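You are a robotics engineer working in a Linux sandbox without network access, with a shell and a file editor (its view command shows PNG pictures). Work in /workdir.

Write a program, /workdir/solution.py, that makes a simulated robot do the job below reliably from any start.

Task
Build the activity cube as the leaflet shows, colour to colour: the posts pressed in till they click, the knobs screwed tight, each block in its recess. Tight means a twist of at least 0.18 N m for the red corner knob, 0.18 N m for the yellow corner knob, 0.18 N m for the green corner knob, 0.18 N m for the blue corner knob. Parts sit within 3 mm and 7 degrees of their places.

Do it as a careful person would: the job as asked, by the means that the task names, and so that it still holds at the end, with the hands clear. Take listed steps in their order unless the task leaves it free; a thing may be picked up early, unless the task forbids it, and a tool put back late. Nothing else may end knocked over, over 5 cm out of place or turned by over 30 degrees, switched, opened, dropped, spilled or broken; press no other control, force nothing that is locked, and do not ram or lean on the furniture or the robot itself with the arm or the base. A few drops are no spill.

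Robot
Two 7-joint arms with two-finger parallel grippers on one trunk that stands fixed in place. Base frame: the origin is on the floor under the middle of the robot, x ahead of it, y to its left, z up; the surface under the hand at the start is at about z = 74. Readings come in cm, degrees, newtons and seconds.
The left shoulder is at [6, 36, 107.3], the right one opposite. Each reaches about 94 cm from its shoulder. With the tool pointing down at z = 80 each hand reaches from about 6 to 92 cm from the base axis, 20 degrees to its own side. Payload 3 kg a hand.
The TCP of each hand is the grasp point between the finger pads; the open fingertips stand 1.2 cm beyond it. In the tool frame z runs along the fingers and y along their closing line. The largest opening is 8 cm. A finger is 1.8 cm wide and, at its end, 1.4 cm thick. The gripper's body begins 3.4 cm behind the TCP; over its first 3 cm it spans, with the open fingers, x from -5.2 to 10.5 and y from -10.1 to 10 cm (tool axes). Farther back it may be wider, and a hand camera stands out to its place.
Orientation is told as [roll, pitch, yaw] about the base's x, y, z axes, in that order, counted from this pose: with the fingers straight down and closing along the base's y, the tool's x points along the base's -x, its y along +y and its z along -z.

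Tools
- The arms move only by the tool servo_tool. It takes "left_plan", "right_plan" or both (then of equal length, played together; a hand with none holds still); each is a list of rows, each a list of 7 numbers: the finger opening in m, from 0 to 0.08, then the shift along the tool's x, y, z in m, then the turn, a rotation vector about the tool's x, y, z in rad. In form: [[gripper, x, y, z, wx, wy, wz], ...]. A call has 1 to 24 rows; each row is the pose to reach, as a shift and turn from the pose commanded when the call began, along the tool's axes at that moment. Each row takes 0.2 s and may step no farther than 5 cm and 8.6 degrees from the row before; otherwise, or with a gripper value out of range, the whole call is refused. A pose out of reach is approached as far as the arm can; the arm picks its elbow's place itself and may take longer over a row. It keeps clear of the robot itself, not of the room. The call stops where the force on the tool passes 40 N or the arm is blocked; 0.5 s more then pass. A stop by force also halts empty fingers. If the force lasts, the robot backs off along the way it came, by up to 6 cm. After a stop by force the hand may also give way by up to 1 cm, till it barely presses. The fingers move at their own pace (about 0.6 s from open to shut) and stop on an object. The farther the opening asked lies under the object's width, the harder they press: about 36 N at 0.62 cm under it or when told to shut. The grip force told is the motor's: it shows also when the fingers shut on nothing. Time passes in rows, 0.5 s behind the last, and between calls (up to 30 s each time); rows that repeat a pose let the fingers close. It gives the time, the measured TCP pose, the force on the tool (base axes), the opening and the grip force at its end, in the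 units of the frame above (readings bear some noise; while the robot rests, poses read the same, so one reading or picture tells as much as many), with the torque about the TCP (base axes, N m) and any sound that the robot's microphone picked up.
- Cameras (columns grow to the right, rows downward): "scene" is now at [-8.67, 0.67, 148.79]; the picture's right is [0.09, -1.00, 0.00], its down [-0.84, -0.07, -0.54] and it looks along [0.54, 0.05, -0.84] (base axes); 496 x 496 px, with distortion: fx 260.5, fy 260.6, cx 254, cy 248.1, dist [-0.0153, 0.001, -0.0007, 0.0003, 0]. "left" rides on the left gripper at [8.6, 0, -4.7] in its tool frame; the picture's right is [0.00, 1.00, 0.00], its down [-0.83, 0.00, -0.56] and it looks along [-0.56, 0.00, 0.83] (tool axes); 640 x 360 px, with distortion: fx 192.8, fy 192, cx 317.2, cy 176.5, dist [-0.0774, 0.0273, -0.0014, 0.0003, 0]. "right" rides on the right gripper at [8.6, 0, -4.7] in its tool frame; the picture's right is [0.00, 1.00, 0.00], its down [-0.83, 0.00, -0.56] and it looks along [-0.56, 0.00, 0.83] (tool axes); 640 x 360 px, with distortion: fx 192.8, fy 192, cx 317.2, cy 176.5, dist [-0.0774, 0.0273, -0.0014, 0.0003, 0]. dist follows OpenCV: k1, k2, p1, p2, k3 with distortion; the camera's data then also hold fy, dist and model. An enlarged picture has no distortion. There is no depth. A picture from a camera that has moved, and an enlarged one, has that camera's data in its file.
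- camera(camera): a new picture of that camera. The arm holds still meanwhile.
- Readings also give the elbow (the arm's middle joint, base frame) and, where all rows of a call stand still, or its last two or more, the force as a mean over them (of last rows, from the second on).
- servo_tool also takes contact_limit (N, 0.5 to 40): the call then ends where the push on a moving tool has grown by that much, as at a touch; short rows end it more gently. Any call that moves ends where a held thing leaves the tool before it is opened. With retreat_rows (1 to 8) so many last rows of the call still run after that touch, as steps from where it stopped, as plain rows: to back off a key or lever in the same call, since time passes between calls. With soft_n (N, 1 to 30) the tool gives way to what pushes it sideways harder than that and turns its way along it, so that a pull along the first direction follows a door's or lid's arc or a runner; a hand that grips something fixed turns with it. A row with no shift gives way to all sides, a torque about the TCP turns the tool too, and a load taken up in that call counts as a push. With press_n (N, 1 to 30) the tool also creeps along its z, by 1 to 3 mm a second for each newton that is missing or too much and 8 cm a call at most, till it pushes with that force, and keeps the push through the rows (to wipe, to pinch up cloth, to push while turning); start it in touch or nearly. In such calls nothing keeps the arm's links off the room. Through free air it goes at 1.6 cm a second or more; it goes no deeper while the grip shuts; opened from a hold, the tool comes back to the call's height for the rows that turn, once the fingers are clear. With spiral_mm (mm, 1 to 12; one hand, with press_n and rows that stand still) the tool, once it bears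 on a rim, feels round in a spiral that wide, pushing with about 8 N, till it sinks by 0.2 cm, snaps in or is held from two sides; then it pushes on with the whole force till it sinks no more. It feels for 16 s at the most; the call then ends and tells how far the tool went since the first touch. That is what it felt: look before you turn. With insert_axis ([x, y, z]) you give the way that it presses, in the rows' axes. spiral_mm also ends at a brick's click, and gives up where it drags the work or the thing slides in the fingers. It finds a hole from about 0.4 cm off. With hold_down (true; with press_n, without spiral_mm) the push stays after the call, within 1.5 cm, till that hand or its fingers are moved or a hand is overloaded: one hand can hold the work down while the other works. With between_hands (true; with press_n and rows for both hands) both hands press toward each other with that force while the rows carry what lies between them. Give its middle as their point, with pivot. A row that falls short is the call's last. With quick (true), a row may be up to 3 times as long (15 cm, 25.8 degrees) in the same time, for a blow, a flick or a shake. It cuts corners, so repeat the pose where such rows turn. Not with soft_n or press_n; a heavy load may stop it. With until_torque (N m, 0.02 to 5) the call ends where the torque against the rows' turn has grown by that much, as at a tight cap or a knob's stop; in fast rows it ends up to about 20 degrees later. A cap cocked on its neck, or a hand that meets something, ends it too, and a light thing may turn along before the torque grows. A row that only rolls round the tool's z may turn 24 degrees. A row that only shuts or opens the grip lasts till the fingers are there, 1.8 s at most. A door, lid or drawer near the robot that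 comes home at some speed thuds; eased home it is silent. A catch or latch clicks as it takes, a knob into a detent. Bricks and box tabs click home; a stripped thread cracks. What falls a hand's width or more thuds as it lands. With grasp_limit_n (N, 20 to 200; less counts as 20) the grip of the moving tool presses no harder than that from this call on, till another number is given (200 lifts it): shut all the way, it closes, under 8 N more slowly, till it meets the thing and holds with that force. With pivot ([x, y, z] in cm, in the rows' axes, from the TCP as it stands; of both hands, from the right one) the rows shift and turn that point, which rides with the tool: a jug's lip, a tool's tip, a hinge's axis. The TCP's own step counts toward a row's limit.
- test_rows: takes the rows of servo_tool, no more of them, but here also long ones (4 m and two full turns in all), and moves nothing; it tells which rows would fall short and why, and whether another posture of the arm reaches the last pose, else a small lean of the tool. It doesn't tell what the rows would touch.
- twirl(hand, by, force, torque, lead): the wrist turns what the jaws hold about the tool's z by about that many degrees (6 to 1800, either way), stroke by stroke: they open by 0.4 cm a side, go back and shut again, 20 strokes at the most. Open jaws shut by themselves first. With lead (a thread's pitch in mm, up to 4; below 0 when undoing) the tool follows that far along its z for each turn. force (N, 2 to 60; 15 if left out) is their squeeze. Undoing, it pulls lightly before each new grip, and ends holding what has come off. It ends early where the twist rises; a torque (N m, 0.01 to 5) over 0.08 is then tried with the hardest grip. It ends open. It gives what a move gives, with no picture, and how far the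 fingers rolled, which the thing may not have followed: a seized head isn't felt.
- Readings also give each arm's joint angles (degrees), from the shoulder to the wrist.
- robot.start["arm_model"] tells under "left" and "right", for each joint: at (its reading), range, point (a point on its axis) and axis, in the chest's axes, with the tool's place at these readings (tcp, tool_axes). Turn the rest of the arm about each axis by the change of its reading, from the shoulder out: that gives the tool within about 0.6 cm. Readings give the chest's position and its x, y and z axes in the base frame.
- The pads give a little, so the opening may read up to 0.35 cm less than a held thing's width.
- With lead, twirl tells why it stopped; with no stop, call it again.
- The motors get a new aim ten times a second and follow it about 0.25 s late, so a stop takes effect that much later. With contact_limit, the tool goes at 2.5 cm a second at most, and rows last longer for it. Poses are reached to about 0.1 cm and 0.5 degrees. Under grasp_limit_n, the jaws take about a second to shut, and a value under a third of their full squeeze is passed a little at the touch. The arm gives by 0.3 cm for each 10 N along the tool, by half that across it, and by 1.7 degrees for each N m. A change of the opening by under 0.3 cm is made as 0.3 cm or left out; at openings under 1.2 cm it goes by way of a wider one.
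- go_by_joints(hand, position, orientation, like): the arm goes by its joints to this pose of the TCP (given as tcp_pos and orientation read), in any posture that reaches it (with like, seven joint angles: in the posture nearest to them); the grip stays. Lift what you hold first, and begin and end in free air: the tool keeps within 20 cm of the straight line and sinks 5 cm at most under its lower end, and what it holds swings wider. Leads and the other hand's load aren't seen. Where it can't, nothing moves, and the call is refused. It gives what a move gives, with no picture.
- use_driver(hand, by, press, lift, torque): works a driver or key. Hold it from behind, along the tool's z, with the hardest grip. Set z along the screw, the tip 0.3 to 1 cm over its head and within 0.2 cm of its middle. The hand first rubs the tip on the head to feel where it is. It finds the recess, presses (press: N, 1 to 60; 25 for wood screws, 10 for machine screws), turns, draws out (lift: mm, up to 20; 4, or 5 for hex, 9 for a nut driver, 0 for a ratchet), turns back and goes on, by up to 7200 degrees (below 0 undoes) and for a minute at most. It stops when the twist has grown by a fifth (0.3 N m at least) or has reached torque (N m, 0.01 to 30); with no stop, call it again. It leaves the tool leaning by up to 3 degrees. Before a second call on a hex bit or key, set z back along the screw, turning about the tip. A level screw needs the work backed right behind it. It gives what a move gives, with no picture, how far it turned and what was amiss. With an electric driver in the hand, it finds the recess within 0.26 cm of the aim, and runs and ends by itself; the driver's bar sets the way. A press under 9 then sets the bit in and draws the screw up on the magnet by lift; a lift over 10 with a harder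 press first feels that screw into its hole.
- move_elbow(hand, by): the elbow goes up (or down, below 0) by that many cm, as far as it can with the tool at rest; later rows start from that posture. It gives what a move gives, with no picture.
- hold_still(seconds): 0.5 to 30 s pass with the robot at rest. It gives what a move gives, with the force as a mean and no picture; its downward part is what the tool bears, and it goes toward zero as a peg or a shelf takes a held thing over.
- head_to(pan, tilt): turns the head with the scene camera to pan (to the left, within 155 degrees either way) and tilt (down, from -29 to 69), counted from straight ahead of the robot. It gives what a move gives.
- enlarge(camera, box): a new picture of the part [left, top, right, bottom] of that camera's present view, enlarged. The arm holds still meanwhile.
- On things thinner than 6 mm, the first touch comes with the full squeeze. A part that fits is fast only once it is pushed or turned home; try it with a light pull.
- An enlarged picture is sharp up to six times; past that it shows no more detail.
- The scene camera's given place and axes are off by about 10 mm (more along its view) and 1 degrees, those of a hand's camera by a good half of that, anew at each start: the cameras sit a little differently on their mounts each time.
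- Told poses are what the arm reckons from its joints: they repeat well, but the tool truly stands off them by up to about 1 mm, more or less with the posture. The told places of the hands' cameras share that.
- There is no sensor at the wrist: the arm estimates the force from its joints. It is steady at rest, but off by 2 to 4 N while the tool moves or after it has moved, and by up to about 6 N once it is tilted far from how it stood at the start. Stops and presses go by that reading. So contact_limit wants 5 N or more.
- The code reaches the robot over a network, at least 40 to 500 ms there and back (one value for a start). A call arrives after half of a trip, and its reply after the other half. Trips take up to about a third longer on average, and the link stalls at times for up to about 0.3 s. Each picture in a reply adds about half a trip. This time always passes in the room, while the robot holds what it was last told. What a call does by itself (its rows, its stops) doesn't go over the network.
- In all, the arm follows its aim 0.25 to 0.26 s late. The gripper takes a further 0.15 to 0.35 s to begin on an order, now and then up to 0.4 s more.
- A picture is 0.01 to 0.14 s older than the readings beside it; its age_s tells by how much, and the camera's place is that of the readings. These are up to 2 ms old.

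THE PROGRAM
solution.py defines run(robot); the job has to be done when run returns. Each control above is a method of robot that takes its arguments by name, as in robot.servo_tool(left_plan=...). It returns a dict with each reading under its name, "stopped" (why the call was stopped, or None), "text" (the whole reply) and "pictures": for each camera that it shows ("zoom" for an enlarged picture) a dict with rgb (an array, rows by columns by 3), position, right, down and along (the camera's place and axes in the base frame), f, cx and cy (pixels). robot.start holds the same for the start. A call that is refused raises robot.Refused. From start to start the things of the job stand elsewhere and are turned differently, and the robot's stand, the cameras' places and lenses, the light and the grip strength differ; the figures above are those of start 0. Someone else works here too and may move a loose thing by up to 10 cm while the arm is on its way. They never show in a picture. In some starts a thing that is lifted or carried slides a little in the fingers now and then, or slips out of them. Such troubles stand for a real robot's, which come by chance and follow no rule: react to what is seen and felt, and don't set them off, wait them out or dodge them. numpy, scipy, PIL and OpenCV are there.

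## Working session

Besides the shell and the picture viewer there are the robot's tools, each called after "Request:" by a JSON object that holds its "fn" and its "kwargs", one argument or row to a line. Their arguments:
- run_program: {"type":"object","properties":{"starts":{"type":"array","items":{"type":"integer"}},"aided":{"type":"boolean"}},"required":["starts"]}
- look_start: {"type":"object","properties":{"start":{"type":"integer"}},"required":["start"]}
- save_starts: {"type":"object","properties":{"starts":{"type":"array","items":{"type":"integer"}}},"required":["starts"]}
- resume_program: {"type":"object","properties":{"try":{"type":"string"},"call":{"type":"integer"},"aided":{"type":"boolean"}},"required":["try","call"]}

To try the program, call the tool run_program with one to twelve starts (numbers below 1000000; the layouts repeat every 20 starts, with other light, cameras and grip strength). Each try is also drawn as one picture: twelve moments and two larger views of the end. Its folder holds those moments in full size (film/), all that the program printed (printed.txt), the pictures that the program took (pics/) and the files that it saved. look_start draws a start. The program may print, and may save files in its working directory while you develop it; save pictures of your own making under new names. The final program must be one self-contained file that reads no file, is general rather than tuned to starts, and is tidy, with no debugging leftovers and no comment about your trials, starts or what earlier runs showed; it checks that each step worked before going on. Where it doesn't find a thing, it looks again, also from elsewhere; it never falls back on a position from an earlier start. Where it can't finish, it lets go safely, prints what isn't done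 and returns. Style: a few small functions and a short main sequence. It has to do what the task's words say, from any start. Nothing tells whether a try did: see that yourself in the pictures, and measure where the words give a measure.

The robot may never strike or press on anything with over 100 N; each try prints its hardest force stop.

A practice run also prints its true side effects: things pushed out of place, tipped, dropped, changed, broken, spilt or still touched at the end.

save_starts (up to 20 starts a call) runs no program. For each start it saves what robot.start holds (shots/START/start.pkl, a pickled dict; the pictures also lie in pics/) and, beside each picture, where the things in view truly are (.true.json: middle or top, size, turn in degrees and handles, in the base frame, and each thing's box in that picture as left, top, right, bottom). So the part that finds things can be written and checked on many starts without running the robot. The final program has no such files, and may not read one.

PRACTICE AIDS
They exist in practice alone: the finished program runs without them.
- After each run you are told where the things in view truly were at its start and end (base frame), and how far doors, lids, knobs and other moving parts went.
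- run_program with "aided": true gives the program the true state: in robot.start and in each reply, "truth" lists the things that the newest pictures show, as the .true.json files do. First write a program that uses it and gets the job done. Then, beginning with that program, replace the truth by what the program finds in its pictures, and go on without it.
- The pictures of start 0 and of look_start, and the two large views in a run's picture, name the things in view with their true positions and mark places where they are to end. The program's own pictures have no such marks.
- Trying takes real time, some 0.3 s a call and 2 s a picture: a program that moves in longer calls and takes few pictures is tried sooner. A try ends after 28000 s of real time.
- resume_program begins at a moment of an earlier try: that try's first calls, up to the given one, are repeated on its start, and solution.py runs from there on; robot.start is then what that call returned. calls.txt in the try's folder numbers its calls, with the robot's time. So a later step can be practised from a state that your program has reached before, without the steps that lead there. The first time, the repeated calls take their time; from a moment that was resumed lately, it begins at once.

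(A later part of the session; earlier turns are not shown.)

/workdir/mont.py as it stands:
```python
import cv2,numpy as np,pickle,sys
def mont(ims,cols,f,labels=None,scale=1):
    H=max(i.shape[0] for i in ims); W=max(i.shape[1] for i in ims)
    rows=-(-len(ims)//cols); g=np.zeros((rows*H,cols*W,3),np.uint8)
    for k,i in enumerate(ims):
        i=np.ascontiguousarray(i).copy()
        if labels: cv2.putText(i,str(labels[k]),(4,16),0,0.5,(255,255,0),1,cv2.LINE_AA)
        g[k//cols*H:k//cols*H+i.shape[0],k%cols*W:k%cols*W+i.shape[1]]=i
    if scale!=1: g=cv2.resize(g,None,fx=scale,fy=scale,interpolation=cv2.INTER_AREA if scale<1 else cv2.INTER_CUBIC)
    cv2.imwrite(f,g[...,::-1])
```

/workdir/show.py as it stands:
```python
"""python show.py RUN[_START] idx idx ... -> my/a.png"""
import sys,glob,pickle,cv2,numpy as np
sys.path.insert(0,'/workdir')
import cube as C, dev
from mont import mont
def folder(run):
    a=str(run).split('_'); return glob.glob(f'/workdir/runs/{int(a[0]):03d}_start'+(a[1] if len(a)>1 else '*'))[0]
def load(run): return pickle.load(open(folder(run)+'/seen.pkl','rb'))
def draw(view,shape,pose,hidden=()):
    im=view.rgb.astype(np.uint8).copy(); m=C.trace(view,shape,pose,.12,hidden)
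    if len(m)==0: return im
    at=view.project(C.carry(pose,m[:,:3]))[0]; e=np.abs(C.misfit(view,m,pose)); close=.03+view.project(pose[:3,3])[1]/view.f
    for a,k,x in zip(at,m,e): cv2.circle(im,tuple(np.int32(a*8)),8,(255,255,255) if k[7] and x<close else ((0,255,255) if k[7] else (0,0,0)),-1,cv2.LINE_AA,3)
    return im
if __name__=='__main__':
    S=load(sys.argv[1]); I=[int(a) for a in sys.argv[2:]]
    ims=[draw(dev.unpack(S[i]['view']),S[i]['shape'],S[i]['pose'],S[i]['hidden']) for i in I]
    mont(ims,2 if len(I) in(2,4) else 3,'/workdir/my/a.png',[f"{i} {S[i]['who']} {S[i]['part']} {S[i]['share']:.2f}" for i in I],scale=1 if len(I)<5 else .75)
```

Request:
{"fn": "run_program", "kwargs": {
  "starts": [30,31,32,33,34,35,36,37,38,39]
}}

```text
start 30: the program ran to its end; ended at 1645 s after 607 calls; force stops 0; side effects: none; picture: runs/025_start30/film.png
truly, at the start (base frame, cm): cube base middle [62.5, 0.7, 75.0], turned -90.0 degrees; orange sun panel middle [64.5, -21.3, 78.6], turned -90.0 degrees; purple star panel middle [52.1, -21.3, 78.6], turned -90.0 degrees; teal raindrop panel middle [70.7, -21.3, 78.6], turned -90.0 degrees; pink heart panel middle [58.3, -21.3, 78.6], turned -90.0 degrees; cube lid middle [65.0, 27.2, 76.4], turned -90.0 degrees; red round block middle [51.1, 24.3, 75.9], turned -90.0 degrees; blue square block middle [51.1, 35.9, 75.9], turned -90.0 degrees; green triangle block middle [50.9, 30.6, 75.9], turned -60.0 degrees; yellow hexagon block middle [51.1, 18.5, 75.9], turned -90.0 degrees; red corner post middle [58.3, -31.8, 80.4], turned -90.0 degrees; red corner knob middle [64.5, -37.6, 75.4], turned -135.0 degrees; yellow corner post middle [70.7, -31.8, 80.4], turned -90.0 degrees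; yellow corner knob middle [52.1, -37.6, 75.4], turned -135.0 degrees; green corner post middle [52.1, -31.8, 80.4], turned -90.0 degrees; green corner knob middle [70.7, -37.6, 75.4], turned -135.0 degrees
truly, at the end (base frame, cm): cube base middle [62.3, 0.3, 75.0], turned -90.0 degrees; orange sun panel middle [55.5, 0.3, 80.2], turned -89.0 degrees; purple star panel middle [62.3, -6.5, 80.2], turned -180.0 degrees; teal raindrop panel middle [69.1, 0.3, 80.2], turned -90.0 degrees; pink heart panel middle [62.2, 7.2, 80.2], turned -179.0 degrees; cube lid middle [62.4, 0.3, 86.5], turned -90.0 degrees; red round block middle [57.3, 0.3, 86.6], turned 9.0 degrees; blue square block middle [62.3, -4.8, 86.6], turned -89.0 degrees; green triangle block middle [66.7, 0.7, 86.6], turned -60.0 degrees; yellow hexagon block middle [62.2, 5.3, 86.6], turned -30.0 degrees; red corner post middle [55.5, 7.1, 80.9], turned -89.0 degrees; red corner knob middle [55.5, 7.1, 86.9], turned 129.0 degrees; yellow corner post middle [55.6, -6.5, 80.9], turned -90.0 degrees; yellow corner knob middle [55.6, -6.5, 86.9], turned 127.0 degrees; green corner post middle [69.2, -6.4, 80.9], turned -90.0 degrees; green corner knob middle [69.2, -6.4, 86.9], turned 125.0 degrees
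102 blue post Setback: it slipped out of the fingers
cpu 31

start 31: the program ran to its end; ended at 1744 s after 750 calls; force stops 0; side effects: none; picture: runs/025_start31/film.png
truly, at the start (base frame, cm): cube base middle [66.1, 5.0, 75.0], turned -91.0 degrees; orange sun panel middle [68.1, -17.8, 78.6], turned -90.0 degrees; purple star panel middle [55.7, -17.8, 78.6], turned -90.0 degrees; teal raindrop panel middle [74.3, -17.7, 78.6], turned -90.0 degrees; pink heart panel middle [61.9, -17.8, 78.6], turned -90.0 degrees; cube lid middle [68.6, 30.8, 76.4], turned -90.0 degrees; red round block middle [54.7, 27.9, 75.9], turned -90.0 degrees; blue square block middle [54.7, 39.5, 75.9], turned -90.0 degrees; green triangle block middle [54.4, 34.1, 75.9], turned -60.0 degrees; yellow hexagon block middle [54.7, 22.1, 75.9], turned -90.0 degrees; red corner post middle [61.9, -28.3, 80.4], turned -90.0 degrees; red corner knob middle [68.1, -34.1, 75.4], turned -135.0 degrees; yellow corner post middle [74.3, -28.2, 80.4], turned -90.0 degrees; yellow corner knob middle [55.7, -34.1, 75.4], turned -135.0 degrees; green corner post middle [55.7, -28.3, 80.4], turned -90.0 degrees; green corner knob middle [74.3, -34.0, 75.4], turned -135.0 degrees
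truly, at the end (base frame, cm): cube base middle [60.0, 5.0, 75.0], turned -91.0 degrees; orange sun panel middle [53.2, 5.0, 80.2], turned -91.0 degrees; purple star panel middle [59.9, -1.8, 80.2], turned 179.0 degrees; teal raindrop panel middle [66.8, 4.9, 80.2], turned -91.0 degrees; pink heart panel middle [60.1, 11.8, 80.2], turned 179.0 degrees; cube lid middle [60.1, 4.9, 86.5], turned -91.0 degrees; red round block middle [55.0, 5.0, 86.6], turned -2.0 degrees; blue square block middle [60.1, 0.0, 86.6], turned -91.0 degrees; green triangle block middle [64.5, 5.3, 86.6], turned -60.0 degrees; yellow hexagon block middle [60.2, 9.9, 86.6], turned -91.0 degrees; red corner post middle [53.3, 11.8, 80.9], turned -91.0 degrees; red corner knob middle [53.3, 11.8, 86.9], turned 123.0 degrees; yellow corner post middle [53.1, -1.8, 80.9], turned -91.0 degrees; yellow corner knob middle [53.1, -1.8, 86.9], turned 124.0 degrees; green corner post middle [66.7, -1.9, 80.9], turned -91.0 degrees; green corner knob middle [66.7, -1.9, 86.9], turned 126.0 degrees
322 pink panel Setback: it is not to be seen
566 orange panel Setback: it is not to be seen
cpu 47

start 32: the program ran to its end; ended at 1725 s after 614 calls; force stops 0; side effects: none; picture: runs/025_start32/film.png
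truly, at the start (base frame, cm): cube base middle [51.9, -2.8, 75.0], turned -90.0 degrees; orange sun panel middle [53.9, -24.8, 78.6], turned -90.0 degrees; purple star panel middle [41.5, -24.8, 78.6], turned -90.0 degrees; teal raindrop panel middle [60.1, -24.8, 78.6], turned -90.0 degrees; pink heart panel middle [47.7, -24.8, 78.6], turned -90.0 degrees; cube lid middle [54.4, 23.7, 76.4], turned -90.0 degrees; red round block middle [40.5, 20.8, 75.9], turned -90.0 degrees; blue square block middle [40.5, 32.4, 75.9], turned -90.0 degrees; green triangle block middle [40.3, 27.1, 75.9], turned -60.0 degrees; yellow hexagon block middle [40.5, 15.0, 75.9], turned -90.0 degrees; red corner post middle [47.7, -35.3, 80.4], turned -90.0 degrees; red corner knob middle [53.9, -41.1, 75.4], turned -135.0 degrees; yellow corner post middle [60.1, -35.3, 80.4], turned -90.0 degrees; yellow corner knob middle [41.5, -41.1, 75.4], turned -135.0 degrees; green corner post middle [41.5, -35.3, 80.4], turned -90.0 degrees; green corner knob middle [60.1, -41.1, 75.4], turned -135.0 degrees
truly, at the end (base frame, cm): cube base middle [52.0, -2.9, 75.0], turned -90.0 degrees; orange sun panel middle [45.3, -2.8, 80.2], turned -90.0 degrees; purple star panel middle [51.9, -9.7, 80.2], turned 180.0 degrees; teal raindrop panel middle [58.8, -3.1, 80.2], turned -90.0 degrees; pink heart panel middle [52.0, 3.9, 80.2], turned 180.0 degrees; cube lid middle [52.1, -3.0, 86.5], turned -91.0 degrees; red round block middle [47.1, -2.9, 86.6], turned -7.0 degrees; blue square block middle [51.9, -8.0, 86.6], turned -91.0 degrees; green triangle block middle [56.5, -2.6, 86.6], turned -61.0 degrees; yellow hexagon block middle [52.1, 2.0, 86.6], turned -31.0 degrees; red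 corner post middle [45.3, 3.9, 80.9], turned -90.0 degrees; red corner knob middle [45.3, 3.9, 86.9], turned 80.0 degrees; yellow corner post middle [45.2, -9.7, 80.9], turned -90.0 degrees; yellow corner knob middle [45.2, -9.7, 86.9], turned 124.0 degrees; green corner post middle [58.8, -9.8, 80.9], turned -90.0 degrees; green corner knob middle [58.8, -9.8, 86.9], turned 131.0 degrees
1623 blue block Setback: it is no longer where it was
cpu 34

start 33: the program ran to its end; ended at 1695 s after 596 calls; force stops 0; side effects: none; picture: runs/025_start33/film.png
truly, at the start (base frame, cm): cube base middle [61.5, 8.9, 75.0], turned -96.0 degrees; orange sun panel middle [64.6, -14.2, 78.6], turned -90.0 degrees; purple star panel middle [52.2, -14.2, 78.6], turned -90.0 degrees; teal raindrop panel middle [70.8, -14.2, 78.6], turned -90.0 degrees; pink heart panel middle [58.4, -14.2, 78.6], turned -90.0 degrees; cube lid middle [64.7, 35.6, 76.4], turned -88.0 degrees; red round block middle [50.8, 32.3, 75.9], turned -88.0 degrees; blue square block middle [50.5, 43.9, 75.9], turned -88.0 degrees; green triangle block middle [50.4, 38.6, 75.9], turned -58.0 degrees; yellow hexagon block middle [51.0, 26.5, 75.9], turned -88.0 degrees; red corner post middle [58.4, -24.7, 80.4], turned -90.0 degrees; red corner knob middle [64.6, -30.5, 75.4], turned -135.0 degrees; yellow corner post middle [70.8, -24.7, 80.4], turned -90.0 degrees; yellow corner knob middle [52.2, -30.5, 75.4], turned -135.0 degrees; green corner post middle [52.2, -24.7, 80.4], turned -90.0 degrees; green corner knob middle [70.8, -30.5, 75.4], turned -135.0 degrees
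truly, at the end (base frame, cm): cube base middle [56.6, 9.0, 75.0], turned -96.0 degrees; orange sun panel middle [49.9, 9.7, 80.2], turned -96.0 degrees; purple star panel middle [55.8, 2.3, 80.2], turned 174.0 degrees; teal raindrop panel middle [63.4, 8.4, 80.2], turned -96.0 degrees; pink heart panel middle [57.4, 15.8, 80.2], turned 174.0 degrees; cube lid middle [56.7, 9.1, 86.5], turned -96.0 degrees; red round block middle [51.8, 9.7, 86.6], turned -7.0 degrees; blue square block middle [56.1, 4.1, 86.6], turned -97.0 degrees; green triangle block middle [61.0, 8.1, 86.6], turned 54.0 degrees; yellow hexagon block middle [57.2, 14.1, 86.6], turned -36.0 degrees; red corner post middle [50.6, 16.5, 80.9], turned -96.0 degrees; red corner knob middle [50.6, 16.5, 86.9], turned 122.0 degrees; yellow corner post middle [49.2, 3.0, 80.9], turned -96.0 degrees; yellow corner knob middle [49.2, 3.0, 86.9], turned 125.0 degrees; green corner post middle [62.7, 1.6, 80.9], turned -96.0 degrees; green corner knob middle [62.7, 1.6, 86.9], turned 127.0 degrees
cpu 31

start 34: the program ran to its end; ended at 1671 s after 609 calls; force stops 0; side effects: none; picture: runs/025_start34/film.png
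truly, at the start (base frame, cm): cube base middle [59.0, 4.3, 75.0], turned -90.0 degrees; orange sun panel middle [61.0, -17.8, 78.6], turned -90.0 degrees; purple star panel middle [48.6, -17.8, 78.6], turned -90.0 degrees; teal raindrop panel middle [67.2, -17.8, 78.6], turned -90.0 degrees; pink heart panel middle [54.8, -17.8, 78.6], turned -90.0 degrees; cube lid middle [61.5, 30.8, 76.4], turned -90.0 degrees; red round block middle [47.6, 27.9, 75.9], turned -90.0 degrees; blue square block middle [47.6, 39.5, 75.9], turned -90.0 degrees; green triangle block middle [47.3, 34.1, 75.9], turned -60.0 degrees; yellow hexagon block middle [47.6, 22.1, 75.9], turned -90.0 degrees; red corner post middle [54.8, -28.3, 80.4], turned -90.0 degrees; red corner knob middle [61.0, -34.1, 75.4], turned -135.0 degrees; yellow corner post middle [67.2, -28.3, 80.4], turned -90.0 degrees; yellow corner knob middle [48.6, -34.1, 75.4], turned -135.0 degrees; green corner post middle [48.6, -28.3, 80.4], turned -90.0 degrees; green corner knob middle [67.2, -34.1, 75.4], turned -135.0 degrees
truly, at the end (base frame, cm): cube base middle [58.9, 4.2, 75.0], turned -90.0 degrees; orange sun panel middle [52.1, 4.2, 80.2], turned -90.0 degrees; purple star panel middle [58.9, -2.6, 80.2], turned 179.0 degrees; teal raindrop panel middle [65.7, 4.1, 80.2], turned -90.0 degrees; pink heart panel middle [58.9, 11.0, 80.2], turned 179.0 degrees; cube lid middle [59.0, 4.3, 86.5], turned -90.0 degrees; red round block middle [54.0, 4.2, 86.6], turned -5.0 degrees; blue square block middle [59.0, -0.8, 86.6], turned -90.0 degrees; green triangle block middle [63.4, 4.7, 86.6], turned -60.0 degrees; yellow hexagon block middle [59.0, 9.2, 86.6], turned -30.0 degrees; red corner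 post middle [52.1, 11.1, 80.9], turned -90.0 degrees; red corner knob middle [52.1, 11.1, 86.9], turned 69.0 degrees; yellow corner post middle [52.0, -2.5, 80.9], turned -91.0 degrees; yellow corner knob middle [52.0, -2.5, 86.9], turned 118.0 degrees; green corner post middle [65.6, -2.6, 80.9], turned -90.0 degrees; green corner knob middle [65.6, -2.6, 86.9], turned 128.0 degrees
152 green post Setback: it slipped out of the fingers
1477 yellow block Setback: it is no longer where it was
cpu 34

start 35: the program ran to its end; ended at 1997 s after 573 calls; force stops 0; side effects: none; picture: runs/025_start35/film.png
truly, at the start (base frame, cm): cube base middle [59.0, 11.3, 75.0], turned -90.0 degrees; orange sun panel middle [61.0, -10.7, 78.6], turned -90.0 degrees; purple star panel middle [48.6, -10.7, 78.6], turned -90.0 degrees; teal raindrop panel middle [67.2, -10.7, 78.6], turned -90.0 degrees; pink heart panel middle [54.8, -10.7, 78.6], turned -90.0 degrees; cube lid middle [61.5, 37.8, 76.4], turned -90.0 degrees; red round block middle [47.6, 34.9, 75.9], turned -90.0 degrees; blue square block middle [47.6, 46.5, 75.9], turned -90.0 degrees; green triangle block middle [47.3, 41.2, 75.9], turned -60.0 degrees; yellow hexagon block middle [47.6, 29.1, 75.9], turned -90.0 degrees; red corner post middle [54.8, -21.2, 80.4], turned -90.0 degrees; red corner knob middle [61.0, -27.0, 75.4], turned -135.0 degrees; yellow corner post middle [67.2, -21.2, 80.4], turned -90.0 degrees; yellow corner knob middle [48.6, -27.0, 75.4], turned -135.0 degrees; green corner post middle [48.6, -21.2, 80.4], turned -90.0 degrees; green corner knob middle [67.2, -27.0, 75.4], turned -135.0 degrees
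truly, at the end (base frame, cm): cube base middle [54.2, 11.2, 75.0], turned -91.0 degrees; orange sun panel middle [47.5, 11.2, 80.2], turned -91.0 degrees; purple star panel middle [54.2, 4.3, 80.2], turned 179.0 degrees; teal raindrop panel middle [61.1, 10.9, 80.2], turned -91.0 degrees; pink heart panel middle [54.3, 17.9, 80.2], turned 179.0 degrees; cube lid middle [54.2, 11.1, 86.5], turned -91.0 degrees; red round block middle [47.6, 34.9, 75.9], turned -90.0 degrees; blue square block middle [47.6, 46.5, 75.9], turned -90.0 degrees; green triangle block middle [47.3, 41.2, 75.9], turned -60.0 degrees; yellow hexagon block middle [47.6, 29.1, 75.9], turned -90.0 degrees; red corner post middle [47.6, 18.1, 80.9], turned -91.0 degrees; red corner knob middle [49.8, 22.9, 75.3], turned 98.0 degrees; yellow corner post middle [47.3, 4.5, 80.9], turned -91.0 degrees; yellow corner knob middle [47.3, 4.5, 86.9], turned 38.0 degrees; green corner post middle [60.9, 4.2, 80.9], turned -91.0 degrees; green corner knob middle [60.9, 4.2, 86.9], turned 150.0 degrees
1843 red knob Setback: it did not get tight
1882 red knob Setback: it is not to be seen
1915 red knob Setback: it is not to be seen
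1947 red knob Setback: it is not to be seen
1995 red knob Setback: it is not to be seen
1995 red knob Stopped, as it is not to be seen. Not done: red knob, yellow block, green block, blue block, red block
cpu 34

start 36: the program ran to its end; ended at 1565 s after 592 calls; force stops 0; side effects: none; picture: runs/025_start36/film.png
truly, at the start (base frame, cm): cube base middle [62.1, 1.2, 75.0], turned -93.0 degrees; orange sun panel middle [64.6, -21.3, 78.6], turned -90.0 degrees; purple star panel middle [52.2, -21.3, 78.6], turned -90.0 degrees; teal raindrop panel middle [70.8, -21.3, 78.6], turned -90.0 degrees; pink heart panel middle [58.4, -21.3, 78.6], turned -90.0 degrees; cube lid middle [65.0, 27.2, 76.4], turned -90.0 degrees; red round block middle [51.1, 24.3, 75.9], turned -90.0 degrees; blue square block middle [51.1, 35.9, 75.9], turned -90.0 degrees; green triangle block middle [50.9, 30.6, 75.9], turned -60.0 degrees; yellow hexagon block middle [51.1, 18.5, 75.9], turned -90.0 degrees; red corner post middle [58.4, -31.8, 80.4], turned -90.0 degrees; red corner knob middle [64.6, -37.6, 75.4], turned -135.0 degrees; yellow corner post middle [70.8, -31.8, 80.4], turned -90.0 degrees; yellow corner knob middle [52.2, -37.6, 75.4], turned -135.0 degrees; green corner post middle [52.2, -31.8, 80.4], turned -90.0 degrees; green corner knob middle [70.8, -37.6, 75.4], turned -135.0 degrees
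truly, at the end (base frame, cm): cube base middle [62.0, 1.4, 75.0], turned -92.0 degrees; orange sun panel middle [55.2, 1.7, 80.2], turned -92.0 degrees; purple star panel middle [61.7, -5.4, 80.2], turned 178.0 degrees; teal raindrop panel middle [68.9, 1.0, 80.2], turned -93.0 degrees; pink heart panel middle [62.3, 8.2, 80.2], turned 178.0 degrees; cube lid middle [62.1, 1.4, 86.5], turned -93.0 degrees; red round block middle [57.1, 1.6, 86.6], turned -2.0 degrees; blue square block middle [61.9, -3.6, 86.6], turned -93.0 degrees; green triangle block middle [66.7, 1.6, 86.6], turned -63.0 degrees; yellow hexagon block middle [62.4, 6.4, 86.6], turned -93.0 degrees; red corner post middle [55.5, 8.4, 80.9], turned -93.0 degrees; red corner knob middle [55.5, 8.4, 86.9], turned 130.0 degrees; yellow corner post middle [55.0, -5.1, 80.9], turned -93.0 degrees; yellow corner knob middle [55.0, -5.1, 86.9], turned 122.0 degrees; green corner post middle [68.5, -5.7, 80.9], turned -92.0 degrees; green corner knob middle [68.5, -5.7, 86.9], turned 119.0 degrees
cpu 31

start 37: the program ran to its end; ended at 1875 s after 630 calls; force stops 0; side effects: none; picture: runs/025_start37/film.png
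truly, at the start (base frame, cm): cube base middle [62.5, 7.8, 75.0], turned -90.0 degrees; orange sun panel middle [64.6, -14.2, 78.6], turned -90.0 degrees; purple star panel middle [52.2, -14.2, 78.6], turned -90.0 degrees; teal raindrop panel middle [70.8, -14.2, 78.6], turned -90.0 degrees; pink heart panel middle [58.4, -14.2, 78.6], turned -90.0 degrees; cube lid middle [64.4, 34.9, 76.4], turned -90.0 degrees; red round block middle [50.5, 31.8, 75.9], turned -90.0 degrees; blue square block middle [50.4, 43.4, 75.9], turned -90.0 degrees; green triangle block middle [50.2, 38.1, 75.9], turned -60.0 degrees; yellow hexagon block middle [50.5, 26.0, 75.9], turned -90.0 degrees; red corner post middle [58.4, -24.7, 80.4], turned -90.0 degrees; red corner knob middle [64.6, -30.5, 75.4], turned -135.0 degrees; yellow corner post middle [70.8, -24.7, 80.4], turned -90.0 degrees; yellow corner knob middle [52.2, -30.5, 75.4], turned -135.0 degrees; green corner post middle [52.2, -24.7, 80.4], turned -90.0 degrees; green corner knob middle [70.8, -30.5, 75.4], turned -135.0 degrees
truly, at the end (base frame, cm): cube base middle [57.6, 7.6, 75.0], turned -90.0 degrees; orange sun panel middle [50.9, 7.5, 80.2], turned -90.0 degrees; purple star panel middle [57.6, 0.8, 80.2], turned 179.0 degrees; teal raindrop panel middle [64.4, 7.5, 80.2], turned -90.0 degrees; pink heart panel middle [57.7, 14.4, 80.2], turned 179.0 degrees; cube lid middle [57.7, 7.5, 86.5], turned -91.0 degrees; red round block middle [52.8, 7.6, 86.6], turned -10.0 degrees; blue square block middle [57.8, 2.6, 86.6], turned -91.0 degrees; green triangle block middle [62.2, 7.9, 86.6], turned -60.0 degrees; yellow hexagon block middle [57.8, 12.5, 86.6], turned -31.0 degrees; red corner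 post middle [50.9, 14.4, 80.9], turned -91.0 degrees; red corner knob middle [50.9, 14.4, 86.9], turned 121.0 degrees; yellow corner post middle [50.8, 0.8, 80.9], turned -90.0 degrees; yellow corner knob middle [50.8, 0.8, 86.9], turned 117.0 degrees; green corner post middle [64.4, 0.7, 80.9], turned -90.0 degrees; green corner knob middle [64.4, 0.7, 86.9], turned 122.0 degrees
1161 yellow knob Setback: it is no longer where it was
1180 yellow knob Setback: it is no longer where it was
1708 green block Setback: it is no longer where it was
cpu 34

start 38: the program ran to its end; ended at 1797 s after 583 calls; force stops 0; side effects: none; picture: runs/025_start38/film.png
truly, at the start (base frame, cm): cube base middle [59.0, 4.2, 75.0], turned -90.0 degrees; orange sun panel middle [61.0, -17.8, 78.6], turned -90.0 degrees; purple star panel middle [48.6, -17.8, 78.6], turned -90.0 degrees; teal raindrop panel middle [67.2, -17.8, 78.6], turned -90.0 degrees; pink heart panel middle [54.8, -17.8, 78.6], turned -90.0 degrees; cube lid middle [61.5, 30.8, 76.4], turned -90.0 degrees; red round block middle [47.6, 27.9, 75.9], turned -90.0 degrees; blue square block middle [47.6, 39.5, 75.9], turned -90.0 degrees; green triangle block middle [47.3, 34.1, 75.9], turned -60.0 degrees; yellow hexagon block middle [47.6, 22.1, 75.9], turned -90.0 degrees; red corner post middle [54.8, -28.3, 80.4], turned -90.0 degrees; red corner knob middle [61.0, -34.1, 75.4], turned -135.0 degrees; yellow corner post middle [67.2, -28.3, 80.4], turned -90.0 degrees; yellow corner knob middle [48.6, -34.1, 75.4], turned -135.0 degrees; green corner post middle [48.6, -28.3, 80.4], turned -90.0 degrees; green corner knob middle [67.2, -34.1, 75.4], turned -135.0 degrees
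truly, at the end (base frame, cm): cube base middle [58.9, 4.3, 75.0], turned -91.0 degrees; orange sun panel middle [52.1, 4.4, 80.2], turned -91.0 degrees; purple star panel middle [58.7, -2.5, 80.2], turned 179.0 degrees; teal raindrop panel middle [65.7, 4.1, 80.2], turned -91.0 degrees; pink heart panel middle [59.1, 11.1, 80.2], turned 179.0 degrees; cube lid middle [59.0, 4.3, 86.5], turned -91.0 degrees; red round block middle [53.9, 4.4, 86.6], turned -8.0 degrees; blue square block middle [58.8, -0.7, 86.6], turned -92.0 degrees; green triangle block middle [63.3, 4.6, 86.6], turned -61.0 degrees; yellow hexagon block middle [59.1, 9.2, 86.6], turned -92.0 degrees; red corner post middle [52.2, 11.2, 80.9], turned -91.0 degrees; red corner knob middle [52.2, 11.2, 86.9], turned 129.0 degrees; yellow corner post middle [51.9, -2.4, 80.9], turned -91.0 degrees; yellow corner knob middle [51.9, -2.4, 86.9], turned 128.0 degrees; green corner post middle [65.5, -2.7, 80.9], turned -91.0 degrees; green corner knob middle [65.5, -2.7, 86.9], turned 126.0 degrees
935 green knob Setback: it is no longer where it was
cpu 32

start 39: the program ran to its end; ended at 1680 s after 596 calls; force stops 0; side effects: none; picture: runs/025_start39/film.png
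truly, at the start (base frame, cm): cube base middle [59.0, 4.3, 75.0], turned -90.0 degrees; orange sun panel middle [61.0, -17.8, 78.6], turned -90.0 degrees; purple star panel middle [48.6, -17.8, 78.6], turned -90.0 degrees; teal raindrop panel middle [67.2, -17.8, 78.6], turned -90.0 degrees; pink heart panel middle [54.8, -17.8, 78.6], turned -90.0 degrees; cube lid middle [61.5, 30.8, 76.4], turned -90.0 degrees; red round block middle [47.6, 27.9, 75.9], turned -90.0 degrees; blue square block middle [47.6, 39.5, 75.9], turned -90.0 degrees; green triangle block middle [47.3, 34.1, 75.9], turned -60.0 degrees; yellow hexagon block middle [47.6, 22.1, 75.9], turned -90.0 degrees; red corner post middle [54.8, -28.3, 80.4], turned -90.0 degrees; red corner knob middle [61.0, -34.1, 75.4], turned -135.0 degrees; yellow corner post middle [67.2, -28.3, 80.4], turned -90.0 degrees; yellow corner knob middle [48.6, -34.1, 75.4], turned -135.0 degrees; green corner post middle [48.6, -28.3, 80.4], turned -90.0 degrees; green corner knob middle [67.2, -34.1, 75.4], turned -135.0 degrees
truly, at the end (base frame, cm): cube base middle [58.8, 4.1, 75.0], turned -90.0 degrees; orange sun panel middle [52.0, 4.0, 80.2], turned -90.0 degrees; purple star panel middle [58.8, -2.7, 80.2], turned 180.0 degrees; teal raindrop panel middle [65.6, 4.1, 80.2], turned -90.0 degrees; pink heart panel middle [58.8, 10.9, 80.2], turned 180.0 degrees; cube lid middle [58.8, 4.1, 86.5], turned -90.0 degrees; red round block middle [53.7, 4.1, 86.6], turned -8.0 degrees; blue square block middle [58.8, -0.9, 86.6], turned -91.0 degrees; green triangle block middle [63.3, 4.5, 86.6], turned -60.0 degrees; yellow hexagon block middle [58.9, 9.1, 86.6], turned -90.0 degrees; red corner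 post middle [52.0, 10.9, 80.9], turned -90.0 degrees; red corner knob middle [52.0, 10.9, 86.9], turned 123.0 degrees; yellow corner post middle [52.0, -2.7, 80.9], turned -90.0 degrees; yellow corner knob middle [52.0, -2.7, 86.9], turned 134.0 degrees; green corner post middle [65.6, -2.7, 80.9], turned -90.0 degrees; green corner knob middle [65.6, -2.7, 86.9], turned 122.0 degrees
cpu 33
```

```bash
cd /workdir; ./lg.sh runs/025_* | cut -c1-1100
```

```text
## runs/025_start30 1645 s
102 blue post: Setback: it slipped out of the fingers; 104 blue post: w 2.05  ['heard: thud']; snap 22; snap 17; snap 12; snap 22; tight 2190; tight 2369; tight 2227; tight 2314; 1498 yellow block press; 1587 blue block press; 1590 blue block spiral  [0.02, 0.06, -0.63]']; 1634 red block press
## runs/025_start31 1743 s
snap 26; snap 22; snap 22; snap 12; 302 pink panel likeliest Arm [ 60.26 -23.43 -40.02]; 314 pink panel likeliest Head None; 314 pink panel likeliest Arm [ 58.44 -25.91 -40.04]; 322 pink panel: Setback: it is not to be seen; 534 orange panel likeliest Arm [62.71 34.58  1.35]; 559 orange panel likeliest Arm [67.03 34.41 14.27]; 566 orange panel: Setback: it is not to be seen; 599 orange panel likeliest Arm [ 68.02 -17.8   -0.68]; tight 2234; tight 2231; tight 2227; tight 2192; 1595 yellow block press; 1683 blue block press; 1687 blue block spiral  [-0.11, 0.13, -0.66]']
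## runs/025_start32 1724 s
snap 12; snap 26; snap 22; snap 12; tight 2198; 868 green knob held [-0.01, 0.01, 0.33, -0.02, -0.0, 0.0]; tight 2189; tight 2224; tight 2274; 1599 green block press; 1602 green block spiral  [-0.09, 0.05, -0.59]']; 1623 blue block: Setback: it is no longer where it was
## runs/025_start33 1695 s
snap 17; snap 12; snap 12; snap 12; tight 2278; tight 2207; tight 2242; tight 2182; 1534 yellow block press; 1536 yellow block spiral  [-0.13, 0.09, -0.65]']; 1587 green block press; 1592 green block spiral  [-0.28, -0.07, -0.65]']; 1634 blue block press; 1637 blue block spiral  [-0.13, 0.09, -0.68]']; 1683 red block press
## runs/025_start34 1671 s
snap 17; 152 green post: w 0.64 stopped in row 7 (right hand): the held thing left the tool ; 152 green post: Setback: it slipped out of the fingers; snap 12; snap 17; snap 22; tight 2222; tight 2217; tight 2227; 1265 red knob held [-0.0, -0.03, 0.36, -0.01, -0.0, 0.02]; tight 2284; 1477 yellow block: Setback: it is no longer where it was; 1514 yellow block press; 1517 yellow block spiral  [-0.11, -0.03, -0.66]']; 1610 blue block press; 1613 blue block spiral  [-0.05, -0.08, -0.66]']; 1659 red block press
## runs/025_start35 1995 s
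snap 22; snap 17; snap 12; snap 12; 338 pink panel held [-0.02, -0.07, -0.28, -0.14, -0.0, 0.01]; tight 2285; tight 2338; tight 2312; snap .3; 1843 red knob: Setback: it did not get tight; 1882 red knob likeliest Arm None; 1882 red knob likeliest Head None; 1882 red knob likeliest Arm None; 1882 red knob: Setback: it is not to be seen; 1915 red knob likeliest Arm None; 1915 red knob likeliest Head None; 1915 red knob likeliest Arm None; 1915 red knob: Setback: it is not to be seen; 1947 red knob likeliest Arm None; 1947 red knob likeliest Head None; 1947 red knob likeliest Arm None; 1947 red knob: Setback: it is not to be seen; 1979 red knob likeliest Arm None; 1995 red knob likeliest Arm None; 1995 red knob: Setback: it is not to be seen; 1995 red knob: Stopped, as it is not to be seen. Not done: red knob, yellow block, green block, blue block, red block
## runs/025_start36 1565 s
snap 17; snap 22; snap 17; 235 red post press; snap 22; tight 2234; tight 2223; tight 2226; tight 2302; 1507 blue block press; 1511 blue block spiral  [-0.13, 0.12, -0.69]']
## runs/025_start37 1874 s
snap 17; snap 22; snap 22; snap 17; tight 2285; tight 3132; 1161 yellow knob: Setback: it is no longer where it was; 1180 yellow knob: Setback: it is no longer where it was; tight 2237; tight 2503; 1682 yellow block press; 1685 yellow block spiral  [-0.27, 0.07, -0.79]']; 1708 green block: Setback: it is no longer where it was; 1806 blue block press; 1810 blue block spiral  [-0.26, 0.15, -0.78]']; 1860 red block press; 1862 red block spiral  [-0.03, 0.05, -0.63]']
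## runs/025_start38 1796 s
snap 17; snap 22; snap 12; snap 17; tight 2954; 935 green knob: Setback: it is no longer where it was; tight 2320; tight 2337; tight 2221; 1642 yellow block press
## runs/025_start39 1679 s
snap 26; snap 17; snap 17; snap 22; tight 2234; tight 2470; tight 2513; tight 2195; 1518 yellow block press; 1522 yellow block spiral  [-0.05, 0.16, -0.74]']; 1618 blue block press; 1620 blue block spiral  [-0.07, 0.1, -0.63]']
```

```bash
cd /workdir && awk '/=  blue knob call/{f=1} f{print} /did not get tight/{exit}' runs/025_start35/log.txt | grep -E 'twirl|!!|= |press' | cut -c1-330 | sed "s/{'by': 1800, 'lead': 1.25, //"
```

```text
 628 =  blue knob call 332
 663 =  held blue knob [-0.01 -0.04 -0.02  0.06 -0.    0.03] False
 673 =  insert blue knob True [ 0.03  0.02  0.77 -0.26  0.3   0.06]
 735 ! r twirl 'torque': 0.3} [61.04, 18.2, 87.71] [-0.2, 0.2, -61.0] F [-0.3, -0.6, -0.6] w 4.14  ['fingers rolled: 960.0', 'strokes: 6']
 796 ! r twirl 'torque': 0.3} [61.1, 18.13, 87.43] [0.5, 0.1, -60.8] F [0.1, 0.2, -0.6] w 4.14  ['fingers rolled: 900.0', 'strokes: 6']
 845 ! r twirl 'torque': 0.3} [61.06, 18.13, 87.46] [-0.3, -0.8, 47.9] F [0.4, -0.5, -1.6] w 4.12 the twist at the wrist rose to the torque asked for ['fingers rolled: 425.0', 'strokes: 5']
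 847 =  green knob call 361
 881 =  held green knob [-0.01 -0.04  0.04 -0.03  0.    0.01] False
 887 =  insert green knob True [-0.02 -0.02  0.76  0.23  0.2   0.05]
 949 ! r twirl 'torque': 0.3} [61.08, 4.5, 87.7] [-0.1, 0.3, -91.2] F [-0.1, -0.6, -0.4] w 4.14  ['fingers rolled: 990.0', 'strokes: 7']
1011 ! r twirl 'torque': 0.3} [61.04, 4.54, 87.35] [0.5, 0.6, -92.0] F [-0.8, -1.0, -0.1] w 4.14  ['fingers rolled: 900.0', 'strokes: 6']
1069 ! r twirl 'torque': 0.3} [61.03, 4.37, 87.14] [0.0, -0.9, 50.7] F [-0.2, -0.8, -0.3] w 4.12 the twist at the wrist rose to the torque asked for ['fingers rolled: 448.0', 'strokes: 6']
1070 =  yellow knob call 388
1108 =  held yellow knob [-0.   -0.05 -0.03 -0.   -0.   -0.02] False
1114 =  insert yellow knob True [ 0.   -0.06  0.75  0.   -0.1  -0.11]
1179 ! r twirl 'torque': 0.3} [47.47, 4.41, 88.03] [-0.2, 0.3, -91.8] F [0.8, 0.7, -0.7] w 4.1  ['fingers rolled: 990.0', 'strokes: 7']
1242 ! r twirl 'torque': 0.3} [47.44, 4.31, 87.76] [-0.6, 0.3, -92.5] F [2.2, 1.4, -0.8] w 4.1  ['fingers rolled: 900.0', 'strokes: 6']
1291 ! r twirl 'torque': 0.3} [47.45, 4.39, 87.62] [0.1, 0.7, 21.8] F [0.9, -1.2, -0.9] w 4.03 the twist at the wrist rose to the torque asked for ['fingers rolled: 422.0', 'strokes: 5']
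1293 =  red knob call 418
1328 =  held red knob [-0.   -0.04 -0.03 -0.04 -0.   -0.02] False
1333 =  insert red knob True [ 0.01  0.04  0.95 -0.06  0.1  -0.29]
1353 ! r twirl 'torque': 0.3} [47.55, 18.08, 87.95] [-0.2, 0.1, 119.4] F [0.7, 0.0, -0.6] w 0.61 the grip shut on nothing ['heard: thud', 'fingers rolled: 60.0', 'strokes: 1']
1380 ! r twirl 'torque': 0.3} [47.51, 17.87, 87.67] [-0.7, 0.2, -29.8] F [-1.5, 1.3, -0.8] w 0.63 it has come off its thread and is still held ['heard: pop, pop', 'fingers rolled: 329.0', 'strokes: 5']
1454 ! r twirl 'torque': 0.3} [47.57, 18.04, 87.73] [0.2, 1.5, 39.5] F [0.0, -1.2, -0.9] w 1.33  ['heard: snap, snap', 'fingers rolled: 480.0', 'strokes: 11']
1514 ! r twirl 'torque': 0.3} [47.58, 18.11, 87.7] [-1.7, -0.3, -72.1] F [0.4, -0.4, 0.0] w 1.33  ['fingers rolled: 1010.0', 'strokes: 7']
1583 ! r twirl 'torque': 0.3} [47.62, 17.99, 87.67] [-1.1, -0.3, -73.1] F [-0.2, -0.4, -0.9] w 1.35  ['fingers rolled: 910.0', 'strokes: 8']
1643 ! r twirl 'torque': 0.25} [47.53, 18.1, 87.59] [-1.2, 0.4, -74.0] F [-0.1, 0.4, -0.1] w 1.35  ['fingers rolled: 900.0', 'strokes: 6']
1704 ! r twirl 'torque': 0.25} [47.49, 18.21, 87.52] [-1.0, 1.0, -74.8] F [0.8, -1.7, -0.2] w 1.35  ['fingers rolled: 900.0', 'strokes: 6']
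1773 ! r twirl 'torque': 0.25} [47.67, 18.05, 87.44] [-1.4, 0.9, -75.9] F [0.0, -1.4, -1.6] w 1.35  ['fingers rolled: 910.0', 'strokes: 8']
1843 ! r twirl 'torque': 0.25} [47.63, 17.99, 87.44] [-1.6, 0.8, -76.9] F [0.7, -0.7, 0.0] w 1.33  ['fingers rolled: 1080.0', 'strokes: 7']
1843 !! Setback: it did not get tight
```

```bash
cd /workdir && awk '/=  red knob call/{f=1} f{print} /twirl/{if(f)exit}' runs/025_start35/log.txt | cut -c1-210 | tail -22; echo; grep -h "=  insert .* knob" runs/02[345]_*/log.txt | awk '{print}' | sed 's/.*True \[//; s/\]//' | awk '{print $3}' | sort -n | uniq -c | tr '\n' ' '; echo; grep -h -A1 "=  insert .* knob" runs/02[345]_*/log.txt | grep twirl | sed 's/.*fingers rolled: //' | sort -n | awk '{printf "%s ",$1}'
```

```text
1306   fit locate 153 [ 61.03 -27.04  74.4   90.65] d [ 0.01 -0.02  0.    0.    0.    0.67] 0.94
1308   r servo  [61.1, -27.06, 84.87] [0.0, 0.0, 90.6] F [1.0, -0.3, -1.1] w 4.03  
1310   r servo  [60.98, -27.04, 78.87] [0.0, 0.0, 90.6] F [0.4, -0.7, -0.9] w 4.03  
1310   fit reach_for 154 [ 61.02 -27.06  74.4   90.44] d [-0.01  0.    0.    0.    0.   -0.21] 1.0
1310    lift -0.02
1312   r servo  [60.97, -27.0, 78.26] [0.0, 0.0, 90.6] F [0.3, -1.3, -0.1] w 4.03  
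1313   r servo  [61.02, -27.05, 78.28] [0.0, 0.0, 90.6] F [0.0, -0.8, -0.2] w 4.03  
1316 . r servo {'contact_limit': 10} [61.04, -27.1, 75.82] [0.0, 0.0, 90.6] F [0.2, -0.3, 0.9] w 4.03  
1318   r servo  [61.04, -27.1, 75.82] [0.0, 0.0, 90.6] F [0.3, -0.4, 0.8] w 2.62  
1323   r servo  [61.02, -27.09, 91.29] [0.0, 0.0, 90.5] F [1.4, -0.1, -3.0] w 2.62  
1326   r servo  [47.69, 18.08, 91.32] [-0.2, 0.0, -0.3] F [-0.1, -0.8, -1.6] w 2.62  
1328   r servo  [47.67, 18.11, 90.86] [-0.1, 0.1, -1.3] F [-0.5, -1.5, 0.5] w 2.62  
1328   fit track 155 [54.35 11.06 74.   -0.49] d [-0.07 -0.13  0.    0.    0.    0.38] 0.9
1328   fit in_hand 156  d [-0.   -0.04 -0.03 -0.04 -0.   -0.02] 0.78
1328   fit in_hand 157  d [-0.01 -0.04 -0.52 -0.03 -0.   -0.01] 0.75
1328   fit in_hand 158  d [ 0.  0.  0.  0. -0. -0.] 0.0
1328   fit in_hand 159  d [ 0.  0. -0.  0. -0. -0.] 0.0
1328 =  held red knob [-0.   -0.04 -0.03 -0.04 -0.   -0.02] False
1330   r servo  [47.58, 17.99, 88.7] [-0.1, 0.1, -0.8] F [0.5, -0.5, 0.3] w 2.62  
1333 . r servo {'contact_limit': 8} [47.58, 18.0, 88.26] [-0.1, 0.1, -0.8] F [0.2, -1.0, 0.7] w 2.55 stopped in row 8 (right hand): TOUCH 
1333 =  insert red knob True [ 0.01  0.04  0.95 -0.06  0.1  -0.29]
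1353 ! r twirl {'by': 1800, 'lead': 1.25, 'torque': 0.3} [47.55, 18.08, 87.95] [-0.2, 0.1, 119.4] F [0.7, 0.0, -0.6] w 0.61 the grip shut on nothing ['heard: thud', 'fingers rolled: 60.0', 'strokes: 1']

      1 -0.04       1 0.03       1 0.6       3 0.64       2 0.66       1 0.67       4 0.68       3 0.69       2 0.7       2 0.71       5 0.72       5 0.73       4 0.74       7 0.75       2 0.76       1 0.77       2 0.78       4 0.79       4 0.8       2 0.81       1 0.82       1 0.83       1 0.95       1 0.98       1 1.01       1 1.08 
60.0', 500.0', 500.0', 940.0', 940.0', 960.0', 960.0', 960.0', 960.0', 960.0', 960.0', 960.0', 970.0', 970.0', 970.0', 970.0', 970.0', 970.0', 970.0', 970.0', 970.0', 970.0', 970.0', 980.0', 980.0', 980.0', 980.0', 980.0', 980.0', 980.0', 980.0', 980.0', 980.0', 980.0', 990.0', 990.0', 990.0', 990.0', 990.0', 990.0', 990.0', 990.0', 990.0', 990.0', 990.0', 990.0', 990.0', 990.0', 990.0', 990.0', 1000.0', 1000.0', 1000.0', 1000.0', 1000.0', 1000.0', 1000.0', 1000.0', 1000.0', 1010.0', 
```

```bash
cd /workdir && for f in runs/02[345]_*/log.txt; do awk -v f=$f '/=  held .* knob/{h=$0} /contact_limit/{c=$0} /=  insert .* knob/{n=split($0,a,/[][]/); split(a[2],b," "); if(b[3]>0.84||b[3]<0.65){print f; print h; print c; print $0; getline; print}}' $f; done | cut -c1-220; echo; grep -h -B1 "=  insert .* knob" runs/025_*/log.txt | grep TOUCH | sed 's/.*F //' | cut -c1-50 | head -40 | paste - - 
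```

```text
runs/023_start21/log.txt
 631 =  held blue knob [ 0.01  0.08  0.08  0.09 -0.   -0.02] False
 636 . r servo {'contact_limit': 8} [61.71, 9.26, 88.08] [-0.2, -0.2, 4.6] F [0.0, -0.6, 0.7] w 2.61 stopped in row 12 (right hand): TOUCH 
 636 =  insert blue knob True [ 0.05  0.02  0.64 -0.29 -0.2  -0.09]
 700 ! r twirl {'by': 1800, 'lead': 1.25, 'torque': 0.3} [61.62, 9.23, 88.03] [-0.4, 0.6, -75.6] F [0.2, 0.5, -2.1] w 4.14  ['fingers rolled: 980.0', 'strokes: 6']
runs/024_start25/log.txt
 987 =  held green knob [-0.01  0.03 -0.04  0.02  0.   -0.02] False
 995 . r servo {'contact_limit': 8} [67.17, -26.87, 75.8] [0.1, 0.2, 89.7] F [-1.1, 0.2, 1.1] w 2.63 stopped in row 5 (right hand): TOUCH 
 995 =  insert green knob True [-0.03 -0.1   0.03  0.08  0.3  -0.1 ]
 997   r servo  [67.08, -26.84, 75.82] [0.1, -0.1, 89.7] F [-1.0, 0.5, 0.2] w 4.03  
runs/024_start28/log.txt
1173 =  held green knob [ 0.    0.02  0.04  0.03 -0.   -0.01] False
1182 . r servo {'contact_limit': 8} [70.77, -30.92, 75.76] [-0.2, -0.2, 90.1] F [-0.4, -1.0, 1.5] w 2.62 stopped in row 7 (right hand): TOUCH 
1182 =  insert green knob True [ 0.   -0.06 -0.04 -0.23 -0.2   0.22]
1183   r servo  [70.77, -30.93, 75.76] [-0.2, -0.2, 90.1] F [-0.4, -1.0, 1.4] w 4.03  
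runs/025_start30/log.txt
 603 =  held blue knob [ 0.01  0.13  0.12  0.02 -0.   -0.04] False
 611 . r servo {'contact_limit': 8} [69.29, 7.45, 88.07] [0.2, 0.2, 0.5] F [-0.9, 0.1, 1.0] w 2.62 stopped in row 12 (right hand): TOUCH 
 611 =  insert blue knob True [ 0.01  0.07  0.6   0.18  0.2  -0.3 ]
 674 ! r twirl {'by': 1800, 'lead': 1.25, 'torque': 0.3} [69.36, 7.39, 87.81] [-0.6, 0.1, -79.3] F [-1.0, 0.5, 0.0] w 4.13  ['fingers rolled: 980.0', 'strokes: 6']
runs/025_start30/log.txt
1249 =  held red knob [ 0.01  0.13  0.1  -0.03 -0.   -0.02] False
1254 . r servo {'contact_limit': 8} [55.69, 7.03, 88.13] [0.0, 0.3, 0.0] F [0.2, 0.1, -0.4] w 2.62 stopped in row 11 (right hand): TOUCH 
1254 =  insert red knob True [-0.03  0.01  0.64  0.03  0.1   0.2 ]
1319 ! r twirl {'by': 1800, 'lead': 1.25, 'torque': 0.3} [55.58, 6.99, 87.8] [-0.7, 0.0, -90.4] F [0.6, 0.0, 0.5] w 4.12  ['fingers rolled: 990.0', 'strokes: 7']
runs/025_start31/log.txt
 741 =  held blue knob [ 0.    0.03  0.09 -0.04 -0.   -0.05] False
 746 . r servo {'contact_limit': 8} [67.07, 11.86, 88.08] [0.1, -0.1, -0.7] F [-0.4, 1.5, 0.9] w 2.59 stopped in row 12 (right hand): TOUCH 
 746 =  insert blue knob True [-0.01 -0.03  0.64  0.14 -0.    0.04]
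 810 ! r twirl {'by': 1800, 'lead': 1.25, 'torque': 0.3} [66.99, 11.85, 87.73] [-0.5, -0.1, -70.4] F [-2.3, 0.6, 0.8] w 4.14  ['fingers rolled: 970.0', 'strokes: 6']
runs/025_start32/log.txt
1308 =  held red knob [-0.01  0.   -0.06  0.02  0.    0.01] False
1315 . r servo {'contact_limit': 8} [45.44, 3.79, 88.29] [-0.1, 0.2, -0.9] F [-2.6, 1.3, -0.7] w 2.59 stopped in row 8 (right hand): TOUCH 
1315 =  insert red knob True [ 0.01 -0.03  1.08 -0.12  0.3  -0.14]
1379 ! r twirl {'by': 1800, 'lead': 1.25, 'torque': 0.3} [45.32, 3.99, 87.95] [-0.1, 0.0, -61.2] F [-1.3, 1.5, -0.6] w 4.1  ['fingers rolled: 960.0', 'strokes: 6']
runs/025_start34/log.txt
1265 =  held red knob [-0.   -0.03  0.36 -0.01 -0.    0.02] False
1269 . r servo {'contact_limit': 8} [51.99, 10.95, 88.65] [0.2, 0.5, -0.3] F [0.2, 0.8, -0.2] w 2.6 stopped in row 5 (right hand): TOUCH 
1269 =  insert red knob True [-0.03  0.02  0.98  0.21  0.3  -0.16]
1333 ! r twirl {'by': 1800, 'lead': 1.25, 'torque': 0.3} [52.11, 10.99, 88.33] [-0.3, 0.0, -81.1] F [0.9, -1.1, 0.8] w 4.11  ['fingers rolled: 980.0', 'strokes: 6']
runs/025_start35/log.txt
1328 =  held red knob [-0.   -0.04 -0.03 -0.04 -0.   -0.02] False
1333 . r servo {'contact_limit': 8} [47.58, 18.0, 88.26] [-0.1, 0.1, -0.8] F [0.2, -1.0, 0.7] w 2.55 stopped in row 8 (right hand): TOUCH 
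1333 =  insert red knob True [ 0.01  0.04  0.95 -0.06  0.1  -0.29]
1353 ! r twirl {'by': 1800, 'lead': 1.25, 'torque': 0.3} [47.55, 18.08, 87.95] [-0.2, 0.1, 119.4] F [0.7, 0.0, -0.6] w 0.61 the grip shut on nothing ['heard: thud', 'fingers rolled: 60.0', 'strokes: 1']
runs/025_start37/log.txt
1221 =  held yellow knob [ 0.   -0.06 -0.06  0.02  0.    0.06] False
1227 . r servo {'contact_limit': 8} [51.01, 0.9, 88.31] [0.2, 0.5, -0.6] F [0.7, 1.2, -0.3] w 2.55 stopped in row 8 (right hand): TOUCH 
1227 =  insert yellow knob True [0.06 0.03 1.01 0.18 0.3  0.13]
1292 ! r twirl {'by': 1800, 'lead': 1.25, 'torque': 0.3} [50.87, 0.78, 87.97] [0.0, 0.2, -91.3] F [0.0, 1.6, 0.1] w 4.06  ['fingers rolled: 990.0', 'strokes: 7']

[-0.9, 0.1, 1.0] w 2.62 stopped in row 12 (right h	[0.7, -0.4, 0.0] w 2.62 stopped in row 12 (right h
[-1.3, -0.4, -0.8] w 2.62 stopped in row 11 (right	[0.2, 0.1, -0.4] w 2.62 stopped in row 11 (right h
[-0.4, 1.5, 0.9] w 2.59 stopped in row 12 (right h	[-0.2, 2.1, 0.0] w 2.59 stopped in row 11 (right h
[-2.3, 0.8, -0.3] w 2.59 stopped in row 11 (right 	[-2.6, 0.7, 1.6] w 2.59 stopped in row 11 (right h
[-0.8, 1.4, 1.5] w 2.59 stopped in row 11 (right h	[-2.1, 1.2, -1.0] w 2.59 stopped in row 9 (right h
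[-0.8, 2.3, 1.9] w 2.59 stopped in row 9 (right ha	[-2.6, 1.3, -0.7] w 2.59 stopped in row 8 (right h
[0.2, 1.6, 0.0] w 2.62 stopped in row 12 (right ha	[-0.4, -1.1, -0.2] w 2.62 stopped in row 11 (right
[0.0, 0.1, 1.2] w 2.62 stopped in row 7 (right han	[1.2, -0.5, 0.2] w 2.62 stopped in row 9 (right ha
[0.8, -0.4, 1.5] w 2.62 stopped in row 10 (right h	[-0.5, -0.9, -0.4] w 2.62 stopped in row 11 (right
[0.6, -0.8, 1.0] w 2.62 stopped in row 10 (right h	[0.2, 0.8, -0.2] w 2.6 stopped in row 5 (right han
[-0.3, 0.2, 0.8] w 2.62 stopped in row 9 (right ha	[-0.2, 0.0, 0.1] w 2.62 stopped in row 10 (right h
[0.6, 0.0, -4.4] w 2.62 stopped in row 7 (right ha	[0.2, -1.0, 0.7] w 2.55 stopped in row 8 (right ha
[0.5, -1.5, 0.2] w 2.63 stopped in row 12 (right h	[0.2, -1.1, 0.0] w 2.63 stopped in row 10 (right h
[0.4, -0.7, 1.2] w 2.63 stopped in row 7 (right ha	[1.3, 0.6, -0.5] w 2.63 stopped in row 11 (right h
[-0.4, 0.5, -0.7] w 2.62 stopped in row 12 (right 	[2.5, -0.3, -0.5] w 2.59 stopped in row 11 (right 
[0.7, 1.2, -0.3] w 2.55 stopped in row 8 (right ha	[0.1, 0.2, 1.2] w 2.62 stopped in row 9 (right han
[-1.0, -1.2, 0.2] w 2.61 stopped in row 8 (right h	[0.0, -0.4, 1.2] w 2.61 stopped in row 10 (right h
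[1.0, -1.2, 1.5] w 2.61 stopped in row 9 (right ha	[1.5, -0.1, 1.5] w 2.61 stopped in row 10 (right h
[1.8, -2.2, 0.2] w 2.59 stopped in row 11 (right h	[0.9, -1.2, 0.0] w 2.59 stopped in row 11 (right h
[0.5, -1.3, 1.2] w 2.59 stopped in row 8 (right ha	[0.8, -1.2, 2.5] w 2.59 stopped in row 11 (right h
```

```bash
cd /workdir && python show.py 25_35 155 156
```

```text
(no output)
```

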